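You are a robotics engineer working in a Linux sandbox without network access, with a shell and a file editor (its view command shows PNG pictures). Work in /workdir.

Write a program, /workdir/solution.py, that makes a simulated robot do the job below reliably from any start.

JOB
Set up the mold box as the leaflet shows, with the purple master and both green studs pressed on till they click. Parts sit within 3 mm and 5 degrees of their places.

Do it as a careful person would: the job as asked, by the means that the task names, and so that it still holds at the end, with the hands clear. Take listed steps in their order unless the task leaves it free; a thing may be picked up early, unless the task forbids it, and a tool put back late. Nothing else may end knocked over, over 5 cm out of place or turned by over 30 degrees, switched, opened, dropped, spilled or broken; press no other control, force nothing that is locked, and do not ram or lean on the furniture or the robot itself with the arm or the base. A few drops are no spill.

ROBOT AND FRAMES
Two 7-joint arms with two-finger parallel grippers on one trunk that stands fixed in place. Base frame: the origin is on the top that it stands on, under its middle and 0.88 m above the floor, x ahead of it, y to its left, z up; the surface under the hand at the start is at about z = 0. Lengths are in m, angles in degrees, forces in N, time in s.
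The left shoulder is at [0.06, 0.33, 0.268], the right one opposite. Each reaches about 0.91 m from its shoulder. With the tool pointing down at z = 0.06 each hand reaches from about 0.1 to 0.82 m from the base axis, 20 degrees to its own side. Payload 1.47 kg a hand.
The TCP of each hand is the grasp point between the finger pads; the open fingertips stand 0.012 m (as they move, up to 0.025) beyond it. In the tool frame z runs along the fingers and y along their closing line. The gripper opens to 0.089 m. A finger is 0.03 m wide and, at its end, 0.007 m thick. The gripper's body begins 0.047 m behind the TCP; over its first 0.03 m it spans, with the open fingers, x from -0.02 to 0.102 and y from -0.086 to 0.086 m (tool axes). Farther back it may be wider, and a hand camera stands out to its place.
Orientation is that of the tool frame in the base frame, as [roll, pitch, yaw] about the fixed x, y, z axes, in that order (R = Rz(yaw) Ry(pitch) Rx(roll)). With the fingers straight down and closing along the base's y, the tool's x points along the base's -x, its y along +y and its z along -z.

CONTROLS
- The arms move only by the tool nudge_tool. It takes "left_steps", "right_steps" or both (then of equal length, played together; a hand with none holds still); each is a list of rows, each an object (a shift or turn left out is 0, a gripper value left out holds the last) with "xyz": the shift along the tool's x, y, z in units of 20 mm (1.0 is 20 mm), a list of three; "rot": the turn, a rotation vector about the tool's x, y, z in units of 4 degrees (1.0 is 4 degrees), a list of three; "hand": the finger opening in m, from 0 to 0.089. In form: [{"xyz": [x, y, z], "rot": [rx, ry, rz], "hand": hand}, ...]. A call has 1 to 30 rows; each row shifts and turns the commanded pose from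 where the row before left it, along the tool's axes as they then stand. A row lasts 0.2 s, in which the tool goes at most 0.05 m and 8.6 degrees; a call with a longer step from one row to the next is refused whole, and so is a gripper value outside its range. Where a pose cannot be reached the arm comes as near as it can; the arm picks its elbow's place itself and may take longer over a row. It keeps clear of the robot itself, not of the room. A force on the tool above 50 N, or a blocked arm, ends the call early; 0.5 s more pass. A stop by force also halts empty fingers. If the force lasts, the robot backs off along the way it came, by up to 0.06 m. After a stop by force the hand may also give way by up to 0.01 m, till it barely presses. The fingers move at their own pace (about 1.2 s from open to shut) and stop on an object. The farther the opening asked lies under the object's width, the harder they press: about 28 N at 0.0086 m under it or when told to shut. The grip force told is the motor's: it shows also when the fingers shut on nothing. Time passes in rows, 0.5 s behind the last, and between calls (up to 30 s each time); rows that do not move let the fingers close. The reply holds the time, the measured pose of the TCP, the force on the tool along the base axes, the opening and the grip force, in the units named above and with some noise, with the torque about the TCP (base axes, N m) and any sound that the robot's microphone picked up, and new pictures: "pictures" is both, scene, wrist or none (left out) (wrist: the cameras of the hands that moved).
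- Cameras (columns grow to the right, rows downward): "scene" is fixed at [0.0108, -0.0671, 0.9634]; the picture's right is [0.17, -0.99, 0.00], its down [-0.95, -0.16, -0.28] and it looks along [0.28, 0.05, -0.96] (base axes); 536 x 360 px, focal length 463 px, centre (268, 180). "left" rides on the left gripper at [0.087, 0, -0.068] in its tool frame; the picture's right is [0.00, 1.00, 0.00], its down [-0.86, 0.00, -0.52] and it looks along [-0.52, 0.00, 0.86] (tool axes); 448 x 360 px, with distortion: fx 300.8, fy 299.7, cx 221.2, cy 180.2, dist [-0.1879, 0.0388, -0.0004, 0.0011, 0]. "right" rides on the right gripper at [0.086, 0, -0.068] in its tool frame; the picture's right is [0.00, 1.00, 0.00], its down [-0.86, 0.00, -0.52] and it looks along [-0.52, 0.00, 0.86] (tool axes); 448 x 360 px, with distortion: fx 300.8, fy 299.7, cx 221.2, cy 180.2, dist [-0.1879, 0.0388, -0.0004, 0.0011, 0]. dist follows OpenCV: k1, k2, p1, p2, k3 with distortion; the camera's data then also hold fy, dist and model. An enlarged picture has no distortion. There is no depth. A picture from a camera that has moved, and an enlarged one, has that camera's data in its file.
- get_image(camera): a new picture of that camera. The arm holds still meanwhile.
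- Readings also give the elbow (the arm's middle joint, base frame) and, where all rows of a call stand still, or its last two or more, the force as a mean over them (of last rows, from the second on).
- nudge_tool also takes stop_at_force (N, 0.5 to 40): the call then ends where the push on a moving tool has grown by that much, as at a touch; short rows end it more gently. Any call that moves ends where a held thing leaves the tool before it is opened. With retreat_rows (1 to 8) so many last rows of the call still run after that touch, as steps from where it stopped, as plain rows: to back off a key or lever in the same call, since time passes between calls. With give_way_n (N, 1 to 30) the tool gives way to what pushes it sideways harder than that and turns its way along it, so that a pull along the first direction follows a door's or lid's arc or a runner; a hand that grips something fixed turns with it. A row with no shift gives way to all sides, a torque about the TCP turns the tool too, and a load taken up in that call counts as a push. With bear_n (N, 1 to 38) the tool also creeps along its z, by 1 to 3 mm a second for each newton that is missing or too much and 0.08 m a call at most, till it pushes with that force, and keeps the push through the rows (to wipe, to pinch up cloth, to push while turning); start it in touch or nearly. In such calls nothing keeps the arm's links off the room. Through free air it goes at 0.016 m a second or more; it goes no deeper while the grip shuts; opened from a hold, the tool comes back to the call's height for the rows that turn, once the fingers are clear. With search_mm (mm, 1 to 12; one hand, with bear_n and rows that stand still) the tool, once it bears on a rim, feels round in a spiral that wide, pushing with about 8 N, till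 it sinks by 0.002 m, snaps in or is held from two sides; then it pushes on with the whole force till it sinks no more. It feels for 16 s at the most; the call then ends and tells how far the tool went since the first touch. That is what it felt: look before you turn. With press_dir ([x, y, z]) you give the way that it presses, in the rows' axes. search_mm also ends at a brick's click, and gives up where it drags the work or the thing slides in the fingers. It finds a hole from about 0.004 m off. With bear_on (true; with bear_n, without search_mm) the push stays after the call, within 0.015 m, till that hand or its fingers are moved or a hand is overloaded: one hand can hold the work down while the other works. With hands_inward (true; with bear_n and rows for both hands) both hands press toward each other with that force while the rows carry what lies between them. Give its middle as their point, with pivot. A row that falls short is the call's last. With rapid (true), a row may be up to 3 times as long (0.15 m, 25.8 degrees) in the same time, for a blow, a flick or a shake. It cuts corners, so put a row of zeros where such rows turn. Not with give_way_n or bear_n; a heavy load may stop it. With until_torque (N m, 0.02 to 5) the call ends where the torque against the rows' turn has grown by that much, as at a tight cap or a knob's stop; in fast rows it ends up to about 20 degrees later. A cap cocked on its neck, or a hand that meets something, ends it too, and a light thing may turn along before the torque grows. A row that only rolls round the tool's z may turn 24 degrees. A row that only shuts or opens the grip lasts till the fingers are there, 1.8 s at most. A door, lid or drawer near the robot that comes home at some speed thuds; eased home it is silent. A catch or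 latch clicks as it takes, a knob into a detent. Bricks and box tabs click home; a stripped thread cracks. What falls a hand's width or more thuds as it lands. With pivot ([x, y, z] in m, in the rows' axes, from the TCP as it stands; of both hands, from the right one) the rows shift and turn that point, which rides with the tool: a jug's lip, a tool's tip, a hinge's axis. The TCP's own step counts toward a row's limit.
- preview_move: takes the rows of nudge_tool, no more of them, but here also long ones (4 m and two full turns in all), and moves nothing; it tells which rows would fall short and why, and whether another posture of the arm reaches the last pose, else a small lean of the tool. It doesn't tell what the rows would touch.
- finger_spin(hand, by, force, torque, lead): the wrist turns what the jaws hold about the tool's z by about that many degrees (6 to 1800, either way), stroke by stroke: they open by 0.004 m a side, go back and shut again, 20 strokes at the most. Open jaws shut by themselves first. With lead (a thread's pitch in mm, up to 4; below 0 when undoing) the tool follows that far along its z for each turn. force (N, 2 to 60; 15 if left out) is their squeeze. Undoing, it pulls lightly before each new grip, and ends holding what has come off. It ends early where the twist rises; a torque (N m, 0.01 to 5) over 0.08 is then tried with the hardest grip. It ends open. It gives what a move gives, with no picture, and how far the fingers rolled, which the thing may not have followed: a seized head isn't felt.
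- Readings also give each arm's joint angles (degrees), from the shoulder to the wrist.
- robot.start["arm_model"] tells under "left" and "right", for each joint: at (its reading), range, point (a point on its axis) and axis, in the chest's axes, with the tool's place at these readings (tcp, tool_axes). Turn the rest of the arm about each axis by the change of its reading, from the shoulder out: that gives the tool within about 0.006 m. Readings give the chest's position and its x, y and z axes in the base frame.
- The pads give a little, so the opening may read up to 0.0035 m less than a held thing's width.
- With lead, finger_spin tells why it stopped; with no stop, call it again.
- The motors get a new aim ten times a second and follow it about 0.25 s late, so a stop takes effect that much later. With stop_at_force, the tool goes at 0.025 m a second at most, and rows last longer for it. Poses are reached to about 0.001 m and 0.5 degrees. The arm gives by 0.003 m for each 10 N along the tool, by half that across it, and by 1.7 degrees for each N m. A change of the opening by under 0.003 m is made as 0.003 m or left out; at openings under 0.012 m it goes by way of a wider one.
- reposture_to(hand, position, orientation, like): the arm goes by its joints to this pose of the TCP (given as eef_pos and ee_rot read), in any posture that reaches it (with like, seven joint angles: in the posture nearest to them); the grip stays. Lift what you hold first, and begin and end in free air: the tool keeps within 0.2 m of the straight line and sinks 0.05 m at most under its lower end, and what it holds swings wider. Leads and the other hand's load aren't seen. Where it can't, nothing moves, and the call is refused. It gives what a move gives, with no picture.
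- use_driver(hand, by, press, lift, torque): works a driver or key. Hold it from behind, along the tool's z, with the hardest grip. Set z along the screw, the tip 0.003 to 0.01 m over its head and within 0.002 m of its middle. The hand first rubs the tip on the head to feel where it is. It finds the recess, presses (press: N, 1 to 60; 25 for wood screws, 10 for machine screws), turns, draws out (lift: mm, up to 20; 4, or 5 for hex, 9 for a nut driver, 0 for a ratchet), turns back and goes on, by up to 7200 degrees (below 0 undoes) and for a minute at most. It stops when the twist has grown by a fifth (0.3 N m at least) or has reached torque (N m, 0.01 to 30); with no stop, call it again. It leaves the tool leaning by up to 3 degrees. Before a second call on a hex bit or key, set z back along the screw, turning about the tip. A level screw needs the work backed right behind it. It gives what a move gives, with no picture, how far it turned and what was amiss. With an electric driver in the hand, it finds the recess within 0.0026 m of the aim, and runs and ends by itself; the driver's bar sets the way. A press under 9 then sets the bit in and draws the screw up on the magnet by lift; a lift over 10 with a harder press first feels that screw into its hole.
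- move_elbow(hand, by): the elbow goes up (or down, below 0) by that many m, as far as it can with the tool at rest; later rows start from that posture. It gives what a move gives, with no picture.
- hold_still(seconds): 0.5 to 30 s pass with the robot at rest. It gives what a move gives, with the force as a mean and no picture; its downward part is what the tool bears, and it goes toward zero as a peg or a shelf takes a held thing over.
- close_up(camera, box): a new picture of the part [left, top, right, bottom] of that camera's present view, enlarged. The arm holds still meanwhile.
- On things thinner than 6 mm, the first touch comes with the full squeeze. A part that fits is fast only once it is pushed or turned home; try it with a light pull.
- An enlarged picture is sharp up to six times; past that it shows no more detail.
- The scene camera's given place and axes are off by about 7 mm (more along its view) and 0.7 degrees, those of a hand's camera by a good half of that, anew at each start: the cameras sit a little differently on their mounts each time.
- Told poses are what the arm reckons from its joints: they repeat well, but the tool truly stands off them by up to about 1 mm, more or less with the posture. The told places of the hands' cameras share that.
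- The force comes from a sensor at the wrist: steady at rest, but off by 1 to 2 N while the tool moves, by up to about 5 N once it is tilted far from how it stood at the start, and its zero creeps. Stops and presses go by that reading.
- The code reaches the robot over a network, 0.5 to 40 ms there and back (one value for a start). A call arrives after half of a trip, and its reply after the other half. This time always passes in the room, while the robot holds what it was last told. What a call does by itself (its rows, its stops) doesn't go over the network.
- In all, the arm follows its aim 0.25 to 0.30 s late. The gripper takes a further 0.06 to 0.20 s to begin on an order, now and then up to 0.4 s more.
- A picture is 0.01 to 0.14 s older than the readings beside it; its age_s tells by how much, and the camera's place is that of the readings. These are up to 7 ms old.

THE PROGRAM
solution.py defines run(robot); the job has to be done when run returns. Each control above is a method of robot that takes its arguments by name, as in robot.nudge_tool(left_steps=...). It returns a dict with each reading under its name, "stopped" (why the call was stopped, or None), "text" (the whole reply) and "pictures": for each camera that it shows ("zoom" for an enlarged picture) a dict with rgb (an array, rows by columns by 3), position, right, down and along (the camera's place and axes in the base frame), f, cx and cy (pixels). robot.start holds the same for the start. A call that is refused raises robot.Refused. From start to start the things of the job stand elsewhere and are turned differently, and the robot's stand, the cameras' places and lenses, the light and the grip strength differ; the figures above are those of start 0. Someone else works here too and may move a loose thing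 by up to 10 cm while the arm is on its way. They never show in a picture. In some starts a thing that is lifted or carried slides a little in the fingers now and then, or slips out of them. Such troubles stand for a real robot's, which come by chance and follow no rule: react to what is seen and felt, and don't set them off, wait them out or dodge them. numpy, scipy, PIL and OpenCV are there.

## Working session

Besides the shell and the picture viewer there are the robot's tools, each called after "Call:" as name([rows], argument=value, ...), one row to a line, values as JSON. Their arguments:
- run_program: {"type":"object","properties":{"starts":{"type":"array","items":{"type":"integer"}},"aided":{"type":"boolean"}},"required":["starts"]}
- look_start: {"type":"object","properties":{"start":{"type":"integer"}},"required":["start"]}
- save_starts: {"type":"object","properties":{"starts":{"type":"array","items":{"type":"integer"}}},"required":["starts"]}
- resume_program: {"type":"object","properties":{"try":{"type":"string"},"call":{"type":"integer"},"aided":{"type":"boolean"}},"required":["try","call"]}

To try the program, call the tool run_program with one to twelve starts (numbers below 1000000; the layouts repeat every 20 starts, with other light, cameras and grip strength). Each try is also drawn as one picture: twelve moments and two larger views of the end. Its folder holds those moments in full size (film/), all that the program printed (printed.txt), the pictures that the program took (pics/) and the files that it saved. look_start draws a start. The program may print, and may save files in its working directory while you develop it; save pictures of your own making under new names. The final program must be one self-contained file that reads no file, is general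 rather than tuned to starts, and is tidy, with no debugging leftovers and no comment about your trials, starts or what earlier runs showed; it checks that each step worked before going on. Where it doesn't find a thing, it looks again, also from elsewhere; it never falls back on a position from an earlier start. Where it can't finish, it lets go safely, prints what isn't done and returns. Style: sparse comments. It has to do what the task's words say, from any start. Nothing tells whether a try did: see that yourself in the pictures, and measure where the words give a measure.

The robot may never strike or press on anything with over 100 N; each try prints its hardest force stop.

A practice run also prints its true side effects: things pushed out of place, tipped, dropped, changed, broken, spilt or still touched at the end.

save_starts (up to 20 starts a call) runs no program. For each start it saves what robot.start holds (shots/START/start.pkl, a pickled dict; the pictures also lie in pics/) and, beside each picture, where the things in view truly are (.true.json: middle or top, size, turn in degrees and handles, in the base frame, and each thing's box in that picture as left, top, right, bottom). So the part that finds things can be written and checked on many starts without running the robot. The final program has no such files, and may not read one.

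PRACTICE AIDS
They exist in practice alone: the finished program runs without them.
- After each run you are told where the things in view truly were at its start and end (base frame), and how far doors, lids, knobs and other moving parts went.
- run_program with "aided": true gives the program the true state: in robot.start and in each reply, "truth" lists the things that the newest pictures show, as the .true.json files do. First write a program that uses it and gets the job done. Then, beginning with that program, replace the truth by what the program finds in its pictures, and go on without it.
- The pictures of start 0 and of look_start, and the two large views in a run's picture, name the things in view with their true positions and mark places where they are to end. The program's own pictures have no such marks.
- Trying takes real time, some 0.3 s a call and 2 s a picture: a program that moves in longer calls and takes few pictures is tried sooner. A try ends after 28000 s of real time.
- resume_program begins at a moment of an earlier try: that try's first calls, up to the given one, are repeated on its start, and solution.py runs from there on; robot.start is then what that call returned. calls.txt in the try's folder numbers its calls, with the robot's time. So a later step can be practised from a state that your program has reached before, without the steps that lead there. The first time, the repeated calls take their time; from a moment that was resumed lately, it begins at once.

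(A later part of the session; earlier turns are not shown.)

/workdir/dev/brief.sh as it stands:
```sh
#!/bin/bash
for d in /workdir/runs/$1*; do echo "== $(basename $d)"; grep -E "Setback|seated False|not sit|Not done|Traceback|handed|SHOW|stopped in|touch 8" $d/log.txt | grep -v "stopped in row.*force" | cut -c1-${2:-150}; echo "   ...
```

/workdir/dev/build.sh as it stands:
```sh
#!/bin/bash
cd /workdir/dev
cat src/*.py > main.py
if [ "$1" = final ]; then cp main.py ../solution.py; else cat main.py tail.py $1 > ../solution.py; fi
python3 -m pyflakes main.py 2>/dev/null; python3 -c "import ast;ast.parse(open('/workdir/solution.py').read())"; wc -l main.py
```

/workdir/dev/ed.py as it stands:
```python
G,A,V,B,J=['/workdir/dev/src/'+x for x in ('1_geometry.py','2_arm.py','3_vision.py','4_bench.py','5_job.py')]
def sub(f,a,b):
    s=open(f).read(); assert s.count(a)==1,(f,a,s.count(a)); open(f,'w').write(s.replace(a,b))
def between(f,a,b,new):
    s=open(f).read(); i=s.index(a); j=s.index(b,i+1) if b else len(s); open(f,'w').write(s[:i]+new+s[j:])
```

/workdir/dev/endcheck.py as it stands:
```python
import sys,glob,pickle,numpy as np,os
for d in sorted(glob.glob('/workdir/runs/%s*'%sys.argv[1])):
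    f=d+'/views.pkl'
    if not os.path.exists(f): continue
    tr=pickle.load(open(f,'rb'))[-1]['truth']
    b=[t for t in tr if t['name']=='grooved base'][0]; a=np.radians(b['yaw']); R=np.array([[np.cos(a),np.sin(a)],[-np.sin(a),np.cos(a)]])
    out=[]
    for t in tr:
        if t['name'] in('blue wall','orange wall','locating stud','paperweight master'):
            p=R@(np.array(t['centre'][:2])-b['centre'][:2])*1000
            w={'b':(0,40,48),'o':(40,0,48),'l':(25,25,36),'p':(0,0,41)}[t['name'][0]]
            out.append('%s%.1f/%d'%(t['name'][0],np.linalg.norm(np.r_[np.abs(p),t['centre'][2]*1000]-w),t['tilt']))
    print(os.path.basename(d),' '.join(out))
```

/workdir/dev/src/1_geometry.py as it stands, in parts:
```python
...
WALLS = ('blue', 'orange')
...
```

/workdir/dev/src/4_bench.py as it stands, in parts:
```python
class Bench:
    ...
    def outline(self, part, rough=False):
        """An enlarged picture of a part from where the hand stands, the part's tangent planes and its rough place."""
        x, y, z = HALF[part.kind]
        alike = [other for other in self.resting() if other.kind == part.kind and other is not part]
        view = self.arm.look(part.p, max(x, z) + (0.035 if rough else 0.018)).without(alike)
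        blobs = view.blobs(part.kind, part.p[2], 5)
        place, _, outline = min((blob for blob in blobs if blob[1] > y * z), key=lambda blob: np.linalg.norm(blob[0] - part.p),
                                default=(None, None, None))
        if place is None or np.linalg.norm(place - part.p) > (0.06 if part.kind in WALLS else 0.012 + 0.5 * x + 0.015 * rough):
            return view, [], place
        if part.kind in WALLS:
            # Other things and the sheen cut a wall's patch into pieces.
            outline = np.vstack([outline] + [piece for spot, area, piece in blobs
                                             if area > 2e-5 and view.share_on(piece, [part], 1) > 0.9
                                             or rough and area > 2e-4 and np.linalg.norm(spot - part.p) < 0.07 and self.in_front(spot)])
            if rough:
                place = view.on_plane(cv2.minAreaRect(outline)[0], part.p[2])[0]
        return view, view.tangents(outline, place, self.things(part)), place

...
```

Call:
run_program(starts=[42,43,44,47,50], aided=true)

```text
start 42: the program ran to its end; ended at 785 s after 565 calls; force stops 0; side effects: none; picture: runs/030_start42/film.png
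truly, at the start (base frame, m): grooved base middle [0.198, -0.1, 0.022], turned -94.0 degrees; blue wall middle [0.265, 0.248, 0.036], turned 0.0 degrees; orange wall middle [0.299, -0.202, 0.036], turned 0.0 degrees; blue wall middle [0.265, 0.188, 0.036], turned 0.0 degrees; orange wall middle [0.299, -0.262, 0.036], turned 0.0 degrees; paperweight master middle [0.209, 0.135, 0.023], turned 123.0 degrees; ultraviolet lamp start button middle [0.368, -0.485, 0.1], slid to -0.0 (shut 0.0, open 0.003); mold box leaflet middle [0.508, -0.079, 0.133], turned -90.0 degrees; ultraviolet lamp middle [0.418, -0.42, 0.048], turned -90.0 degrees; paint shaker plug middle [0.673, 0.15, 0.24], turned -90.0 degrees; ultraviolet lamp plug middle [0.672, -0.52, 0.24], turned -90.0 degrees; ultraviolet lamp tray middle [0.375, -0.42, 0.019], slid to 0.0 (shut 0.0, open 0.13); paint shaker rubber cup middle [0.453, 0.23, 0.082], slid to -0.0 (shut 0.0, open 0.004); paint shaker cord middle [0.627, 0.167, 0.062]; felt wiping block middle [0.523, -0.62, 0.017], turned -90.0 degrees; coaster mold middle [0.382, -0.66, 0.01], turned -180.0 degrees
truly, at the end (base frame, m): grooved base middle [0.234, -0.102, 0.022], turned -93.0 degrees; blue wall middle [0.274, -0.104, 0.048], turned -93.0 degrees; orange wall middle [0.232, -0.142, 0.048], turned -3.0 degrees; blue wall middle [0.194, -0.1, 0.048], turned -93.0 degrees; orange wall middle [0.236, -0.062, 0.048], turned -3.0 degrees; paperweight master middle [0.234, -0.102, 0.041], turned 77.0 degrees; locating stud middle [0.258, -0.129, 0.036], turned -13.0 degrees; locating stud middle [0.21, -0.075, 0.036], turned 65.0 degrees; ink bottle middle [0.568, -0.35, 0.578], turned -110.0 degrees; ink bottle middle [0.569, -0.304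, 0.578], turned -58.0 degrees; ink bottle middle [0.565, -0.397, 0.578], turned -108.0 degrees; ink bottle middle [0.567, -0.252, 0.578], turned -100.0 degrees; ink bottle middle [0.567, -0.445, 0.578], turned -112.0 degrees; ink bottle middle [0.566, -0.493, 0.578], turned -91.0 degrees; resin stirrer head middle [0.396, 0.45, 0.299], slid to 0.0 (shut 0.0, open 0.11)
truly, parts that move: ultraviolet lamp start button slides from 0 (shut) to 3 (open) mm: -0 at the start, -0 to -0 on the way, -0 at the end; ultraviolet lamp tray slides from 0 (shut) to 130 (open) mm: 0 at the start, 0 to 0 on the way, 0 at the end; paint shaker rubber cup slides from 0 (shut) to 4 (open) mm: -0 at the start, -0 to -0 on the way, -0 at the end; resin stirrer head slides from 0 (shut) to 110 (open) mm: 0 at the start, 0 to 0 on the way, 0 at the end; resin stirrer paddle turns from 0 (shut) to 360 (open) degrees: 0 at the start, 0 to 0 on the way, 0 at the end; resin stirrer power switch turns from 0 (shut) to 40 (open) degrees: -0 at the start, -0 to -0 on the way, -0 at the end; resin bench first stack first drawer slides from 0 (shut) to 380 (open) mm: 0 at the start, 0 to 0 on the way, 0 at the end; resin bench first stack second drawer slides from 0 (shut) to 380 (open) mm: 0 at the start, 0 to 0 on the way, 0 at the end
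SHOW drop master [0.219 0.103 0.118] #102
SHOW drop stud [ 0.218 -0.081  0.101] #177
SHOW drop stud [ 0.219 -0.08   0.1  ] #242
The mold box is set up.
END calls 565 views 103 cpu 40

start 43: the program ran to its end; ended at 783 s after 532 calls; force stops 0; side effects: none; picture: runs/030_start43/film.png
truly, at the start (base frame, m): grooved base middle [0.207, 0.052, 0.022], turned 113.0 degrees; blue wall middle [0.228, 0.3, 0.036], turned 2.0 degrees; orange wall middle [0.277, -0.149, 0.036], turned 2.0 degrees; blue wall middle [0.23, 0.24, 0.036], turned 2.0 degrees; orange wall middle [0.279, -0.209, 0.036], turned 2.0 degrees; paperweight master middle [0.307, 0.196, 0.023], turned -66.0 degrees; locating stud middle [0.257, 0.333, 0.016], turned 88.0 degrees; locating stud middle [0.227, 0.324, 0.016], turned -91.0 degrees; mold box leaflet middle [0.489, -0.013, 0.133], turned -88.0 degrees; paint shaker rubber cup middle [0.453, 0.28, 0.082], slid to -0.0 (shut 0.0, open 0.004); paint shaker plug middle [0.673, 0.2, 0.24], turned -90.0 degrees; paint shaker middle [0.453, 0.28, 0.035], turned -90.0 degrees; resin stirrer head middle [0.396, 0.5, 0.299], slid to 0.0 (shut 0.0, open 0.11); ultraviolet lamp middle [0.418, -0.37, 0.048], turned -90.0 degrees; paint shaker cord middle [0.627, 0.217, 0.062]; resin stirrer paddle middle [0.348, 0.5, 0.184], turned to 0.0 degrees (shut 0.0, open 360.0)
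truly, at the end (base frame, m): grooved base middle [0.206, 0.052, 0.022], turned 111.0 degrees; blue wall middle [0.244, 0.065, 0.048], turned -69.0 degrees; orange wall middle [0.22, 0.014, 0.048], turned 21.0 degrees; blue wall middle [0.169, 0.036, 0.048], turned 111.0 degrees; orange wall middle [0.192, 0.088, 0.048], turned 21.0 degrees; paperweight master middle [0.206, 0.052, 0.041], turned -113.0 degrees; locating stud middle [0.239, 0.037, 0.036], turned -60.0 degrees; locating stud middle [0.173, 0.066, 0.036], turned -35.0 degrees; ink bottle middle [0.565, -0.347, 0.578], turned -108.0 degrees; ink bottle middle [0.568, -0.3, 0.578], turned -110.0 degrees; ink bottle middle [0.567, -0.395, 0.578], turned -112.0 degrees; ink bottle middle [0.569, -0.253, 0.578], turned -58.0 degrees; ink bottle middle [0.567, -0.443, 0.578], turned -91.0 degrees; ink bottle middle [0.567, -0.202, 0.578], turned -100.0 degrees; resin stirrer head middle [0.396, 0.5, 0.299], slid to 0.0 (shut 0.0, open 0.11)
truly, parts that move: paint shaker rubber cup slides from 0 (shut) to 4 (open) mm: -0 at the start, -0 to -0 on the way, -0 at the end; resin stirrer head slides from 0 (shut) to 110 (open) mm: 0 at the start, 0 to 0 on the way, 0 at the end; resin stirrer paddle turns from 0 (shut) to 360 (open) degrees: 0 at the start, 0 to 0 on the way, 0 at the end; resin stirrer power switch turns from 0 (shut) to 40 (open) degrees: -0 at the start, -0 to -0 on the way, -0 at the end; ultraviolet lamp tray slides from 0 (shut) to 130 (open) mm: 0 at the start, 0 to 0 on the way, 0 at the end; ultraviolet lamp start button slides from 0 (shut) to 3 (open) mm: -0 at the start, -0 to -0 on the way, -0 at the end; resin bench first stack first drawer slides from 0 (shut) to 380 (open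) mm: 0 at the start, 0 to 0 on the way, 0 at the end; resin bench first stack second drawer slides from 0 (shut) to 380 (open) mm: 0 at the start, 0 to 0 on the way, 0 at the end
SHOW drop stud [0.18  0.063 0.101] #147
SHOW drop stud [0.238 0.04  0.1  ] #285
The mold box is set up.
END calls 532 views 89 cpu 40

start 44: the program ran to its end; ended at 690 s after 474 calls; force stops 0; side effects: none; picture: runs/030_start44/film.png
truly, at the start (base frame, m): grooved base middle [0.145, -0.1, 0.022], turned -9.0 degrees; blue wall middle [0.215, 0.245, 0.036], turned 0.0 degrees; orange wall middle [0.249, -0.205, 0.036], turned 0.0 degrees; blue wall middle [0.215, 0.185, 0.036], turned 0.0 degrees; orange wall middle [0.249, -0.265, 0.036], turned 0.0 degrees; paperweight master middle [0.126, 0.047, 0.02], turned 34.0 degrees; locating stud middle [0.26, -0.173, 0.016], turned 124.0 degrees; locating stud middle [0.329, -0.148, 0.016], turned 125.0 degrees; ultraviolet lamp plug middle [0.622, -0.52, 0.24], turned -90.0 degrees; ultraviolet lamp start button middle [0.318, -0.485, 0.1], slid to -0.0 (shut 0.0, open 0.003); ultraviolet lamp middle [0.368, -0.42, 0.048], turned -90.0 degrees; ultraviolet lamp cord middle [0.575, -0.497, 0.061]; mold box leaflet middle [0.486, -0.079, 0.133], turned -90.0 degrees; paint shaker plug middle [0.623, 0.15, 0.24], turned -90.0 degrees; ultraviolet lamp tray middle [0.325, -0.42, 0.019], slid to 0.0 (shut 0.0, open 0.13); felt wiping block middle [0.473, -0.62, 0.017], turned -90.0 degrees
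truly, at the end (base frame, m): grooved base middle [0.182, -0.103, 0.022], turned -14.0 degrees; blue wall middle [0.192, -0.065, 0.048], turned -15.0 degrees; orange wall middle [0.221, -0.114, 0.048], turned 76.0 degrees; blue wall middle [0.173, -0.142, 0.048], turned -15.0 degrees; orange wall middle [0.144, -0.093, 0.048], turned 76.0 degrees; paperweight master middle [0.182, -0.103, 0.041], turned -1.0 degrees; locating stud middle [0.151, -0.122, 0.036], turned -109.0 degrees; locating stud middle [0.213, -0.085, 0.036], turned -38.0 degrees; ink bottle middle [0.518, -0.35, 0.578], turned -110.0 degrees; ink bottle middle [0.519, -0.304, 0.578], turned -58.0 degrees; ink bottle middle [0.515, -0.397, 0.578], turned -108.0 degrees; ink bottle middle [0.517, -0.252, 0.578], turned -100.0 degrees; ink bottle middle [0.517, -0.445, 0.578], turned -112.0 degrees; ink bottle middle [0.516, -0.493, 0.578], turned -91.0 degrees
truly, parts that move: ultraviolet lamp start button slides from 0 (shut) to 3 (open) mm: -0 at the start, -0 to -0 on the way, -0 at the end; ultraviolet lamp tray slides from 0 (shut) to 130 (open) mm: 0 at the start, 0 to 0 on the way, 0 at the end; paint shaker rubber cup slides from 0 (shut) to 4 (open) mm: -0 at the start, -0 to -0 on the way, -0 at the end; resin stirrer power switch turns from 0 (shut) to 40 (open) degrees: -0 at the start, -0 to -0 on the way, -0 at the end; resin stirrer paddle turns from 0 (shut) to 360 (open) degrees: 0 at the start, 0 to 0 on the way, 0 at the end; resin bench first stack first drawer slides from 0 (shut) to 380 (open) mm: 0 at the start, 0 to 0 on the way, 0 at the end
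SHOW drop master [0.195 0.028 0.118] #159
The mold box is set up.
END calls 474 views 86 cpu 37

start 47: the program ran to its end; ended at 215 s after 159 calls; force stops 0; side effects: none; picture: runs/030_start47/film.png
truly, at the start (base frame, m): grooved base middle [0.3, -0.01, 0.022], turned -90.0 degrees; blue wall middle [0.265, 0.245, 0.036], turned 0.0 degrees; orange wall middle [0.299, -0.205, 0.036], turned 0.0 degrees; blue wall middle [0.265, 0.185, 0.036], turned 0.0 degrees; orange wall middle [0.299, -0.265, 0.036], turned 0.0 degrees; paperweight master middle [0.224, -0.155, 0.023], turned -79.0 degrees; locating stud middle [0.163, 0.195, 0.007], turned -111.0 degrees; locating stud middle [0.334, -0.103, 0.016], turned -49.0 degrees; ultraviolet lamp middle [0.418, -0.42, 0.048], turned -90.0 degrees; ultraviolet lamp start button middle [0.368, -0.485, 0.1], slid to -0.0 (shut 0.0, open 0.003); ultraviolet lamp tray middle [0.375, -0.42, 0.019], slid to 0.0 (shut 0.0, open 0.13); paint shaker rubber cup middle [0.453, 0.23, 0.082], slid to -0.0 (shut 0.0, open 0.004); mold box leaflet middle [0.517, -0.073, 0.133], turned -88.0 degrees; paint shaker middle [0.453, 0.23, 0.035], turned -90.0 degrees; mold making board middle [0.285, -0.01, 0.01], turned -90.0 degrees; ultraviolet lamp cord middle [0.625, -0.497, 0.061]
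truly, at the end (base frame, m): grooved base middle [0.3, -0.01, 0.022], turned -90.0 degrees; blue wall middle [0.265, 0.245, 0.036], turned 0.0 degrees; orange wall middle [0.299, -0.205, 0.036], turned 0.0 degrees; blue wall middle [0.265, 0.185, 0.036], turned 0.0 degrees; orange wall middle [0.299, -0.265, 0.036], turned 0.0 degrees; paperweight master middle [0.3, -0.01, 0.041], turned -34.0 degrees; locating stud middle [0.163, 0.195, 0.007], turned -111.0 degrees; locating stud middle [0.292, -0.001, 0.064], turned -34.0 degrees; ink bottle middle [0.568, -0.35, 0.578], turned -110.0 degrees; ink bottle middle [0.569, -0.304, 0.578], turned -58.0 degrees; ink bottle middle [0.565, -0.397, 0.578], turned -108.0 degrees; ink bottle middle [0.567, -0.252, 0.578], turned -100.0 degrees; ink bottle middle [0.567, -0.445, 0.578], turned -112.0 degrees; ink bottle middle [0.566, -0.493, 0.578], turned -91.0 degrees
truly, parts that move: ultraviolet lamp start button slides from 0 (shut) to 3 (open) mm: -0 at the start, -0 to -0 on the way, -0 at the end; ultraviolet lamp tray slides from 0 (shut) to 130 (open) mm: 0 at the start, 0 to 0 on the way, 0 at the end; paint shaker rubber cup slides from 0 (shut) to 4 (open) mm: -0 at the start, -0 to -0 on the way, -0 at the end; resin stirrer power switch turns from 0 (shut) to 40 (open) degrees: -0 at the start, -0 to -0 on the way, -0 at the end; resin bench first stack first drawer slides from 0 (shut) to 380 (open) mm: 0 at the start, 0 to 0 on the way, 0 at the end; resin stirrer paddle turns from 0 (shut) to 360 (open) degrees: 0 at the start, 0 to 0 on the way, 0 at the end
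SHOW drop stud [ 0.292 -0.002  0.101] #136
Not done, as too many setbacks. Not in place: stud, stud, blue wall, blue wall, orange wall, orange wall.
END calls 159 views 43 cpu 13

start 50: the program ran to its end; ended at 540 s after 383 calls; force stops 0; side effects: none; picture: runs/030_start50/film.png
truly, at the start (base frame, m): grooved base middle [0.231, 0.007, 0.022], turned 83.0 degrees; blue wall middle [0.263, 0.267, 0.036], turned -2.0 degrees; orange wall middle [0.281, -0.184, 0.036], turned -2.0 degrees; blue wall middle [0.261, 0.207, 0.036], turned -2.0 degrees; orange wall middle [0.279, -0.244, 0.036], turned -2.0 degrees; paperweight master middle [0.282, -0.309, 0.014], turned -1.0 degrees; locating stud middle [0.137, 0.149, 0.007], turned -114.0 degrees; locating stud middle [0.298, -0.151, 0.016], turned 93.0 degrees; paint shaker rubber cup middle [0.453, 0.23, 0.082], slid to -0.0 (shut 0.0, open 0.004); mold box leaflet middle [0.516, -0.067, 0.133], turned -91.0 degrees; paint shaker middle [0.453, 0.23, 0.035], turned -90.0 degrees; ultraviolet lamp middle [0.418, -0.42, 0.048], turned -90.0 degrees; mold making board middle [0.274, 0.012, 0.01], turned -92.0 degrees; ultraviolet lamp start button middle [0.368, -0.485, 0.1], slid to -0.0 (shut 0.0, open 0.003); ultraviolet lamp tray middle [0.375, -0.42, 0.019], slid to 0.0 (shut 0.0, open 0.13); paint shaker cord middle [0.627, 0.167, 0.062]
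truly, at the end (base frame, m): grooved base middle [0.231, 0.008, 0.022], turned 83.0 degrees; blue wall middle [0.271, 0.002, 0.048], turned 83.0 degrees; orange wall middle [0.227, -0.032, 0.048], turned -8.0 degrees; blue wall middle [0.192, 0.012, 0.048], turned -97.0 degrees; orange wall middle [0.237, 0.047, 0.048], turned -7.0 degrees; paperweight master middle [0.231, 0.008, 0.041], turned 118.0 degrees; locating stud middle [0.253, -0.021, 0.036], turned 77.0 degrees; locating stud middle [0.209, 0.036, 0.036], turned 146.0 degrees; ink bottle middle [0.568, -0.35, 0.578], turned -110.0 degrees; ink bottle middle [0.569, -0.304, 0.578], turned -58.0 degrees; ink bottle middle [0.565, -0.397, 0.578], turned -108.0 degrees; ink bottle middle [0.567, -0.252, 0.578], turned -100.0 degrees; ink bottle middle [0.567, -0.445, 0.578], turned -112.0 degrees; ink bottle middle [0.566, -0.493, 0.578], turned -91.0 degrees; resin stirrer head middle [0.396, 0.45, 0.299], slid to 0.0 (shut 0.0, open 0.11)
truly, parts that move: paint shaker rubber cup slides from 0 (shut) to 4 (open) mm: -0 at the start, -0 to -0 on the way, -0 at the end; ultraviolet lamp start button slides from 0 (shut) to 3 (open) mm: -0 at the start, -0 to -0 on the way, -0 at the end; ultraviolet lamp tray slides from 0 (shut) to 130 (open) mm: 0 at the start, 0 to 0 on the way, 0 at the end; resin stirrer paddle turns from 0 (shut) to 360 (open) degrees: 0 at the start, 0 to 0 on the way, 0 at the end; resin stirrer power switch turns from 0 (shut) to 40 (open) degrees: -0 at the start, -0 to -0 on the way, -0 at the end; resin bench first stack first drawer slides from 0 (shut) to 380 (open) mm: 0 at the start, 0 to 0 on the way, 0 at the end; resin bench first stack second drawer slides from 0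 (shut) to 380 (open) mm: 0 at the start, 0 to 0 on the way, 0 at the end; resin stirrer head slides from 0 (shut) to 110 (open) mm: 0 at the start, 0 to 0 on the way, 0 at the end
SHOW drop stud [0.213 0.029 0.101] #119
The mold box is set up.
END calls 383 views 72 cpu 25
```

```bash
cd /workdir/dev; ./brief.sh 030 110; python3 endcheck.py 030
```

```text
== 030_start42
SHOW drop master [0.219 0.103 0.118] #102
Setback: the master slipped out of the fingers
SHOW drop stud [ 0.218 -0.081  0.101] #177
Setback: the stud slipped out of the fingers
SHOW drop stud [ 0.219 -0.08   0.1  ] #242
Setback: the stud slipped out of the fingers
Setback: the stud slipped out of the fingers
      #336 nudge_tool ['the right tool went since the first touch: [-0.001, -0.0011, -0.0054]', 'heard: snap',
Setback: the fingers missed the stud
Setback: the stud is not where it was
      #399 nudge_tool ['the right tool went since the first touch: [0.0005, -0.0009, -0.0043]', 'stopped in ro
Setback: the orange wall slipped out of the fingers
   refused 0 picks 20 wall-touches 4
== 030_start43
SHOW drop stud [0.18  0.063 0.101] #147
Setback: the stud slipped out of the fingers
      #217 nudge_tool ['the left tool went since the first touch: [-0.0002, 0.0008, -0.0057]', 'heard: snap', 
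SHOW drop stud [0.238 0.04  0.1  ] #285
Setback: the stud slipped out of the fingers
      #375 nudge_tool ['stopped in row 5 (right hand): the held thing left the tool; the commanded pose is now
Setback: the blue wall slipped out of the fingers
      #399 nudge_tool ['stopped in row 5 (right hand): the held thing left the tool; the commanded pose is now
Setback: the blue wall slipped out of the fingers
   refused 2 picks 17 wall-touches 4
== 030_start44
Setback: the base did not come along
SHOW drop master [0.195 0.028 0.118] #159
Setback: the master slipped out of the fingers
Setback: the stud slipped out of the fingers
      #257 nudge_tool ['the right tool went since the first touch: [-0.0021, -0.0006, -0.0042]', 'stopped in r
Setback: the fingers missed the stud
Setback: the stud is not where it was
   refused 0 picks 15 wall-touches 4
== 030_start47
Setback: the fingers missed the stud
Setback: the stud is not where it was
SHOW drop stud [ 0.292 -0.002  0.101] #136
Setback: the stud slipped out of the fingers
Setback: the stud is not where it was
Setback: the stud is not where it was
Setback: the stud is not where it was
Setback: the stud is not where it was
Setback: the stud is not where it was
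Not done, as too many setbacks. Not in place: stud, stud, blue wall, blue wall, orange wall, orange wall.
   refused 0 picks 3 wall-touches 0
== 030_start50
SHOW drop stud [0.213 0.029 0.101] #119
Setback: the stud slipped out of the fingers
Setback: the stud is not where it was
   refused 0 picks 13 wall-touches 4
030_start42 b0.1/0 o0.1/0 b0.1/0 o0.1/0 p0.0/0 l0.8/0 l0.8/0
030_start43 b1.5/0 o0.7/1 b1.7/0 o1.4/0 p0.0/0 l0.9/0 l0.8/0
030_start44 b0.9/0 o1.3/0 b0.7/0 o0.9/0 p0.0/0 l1.1/0 l0.7/0
030_start47 b255.3/0 o155.5/0 b195.4/0 o215.3/0 p0.0/0 l214.0/90 l36.5/0
030_start50 b1.2/0 o0.9/0 b1.1/0 o1.3/0 p0.0/0 l1.2/0 l0.3/0
```

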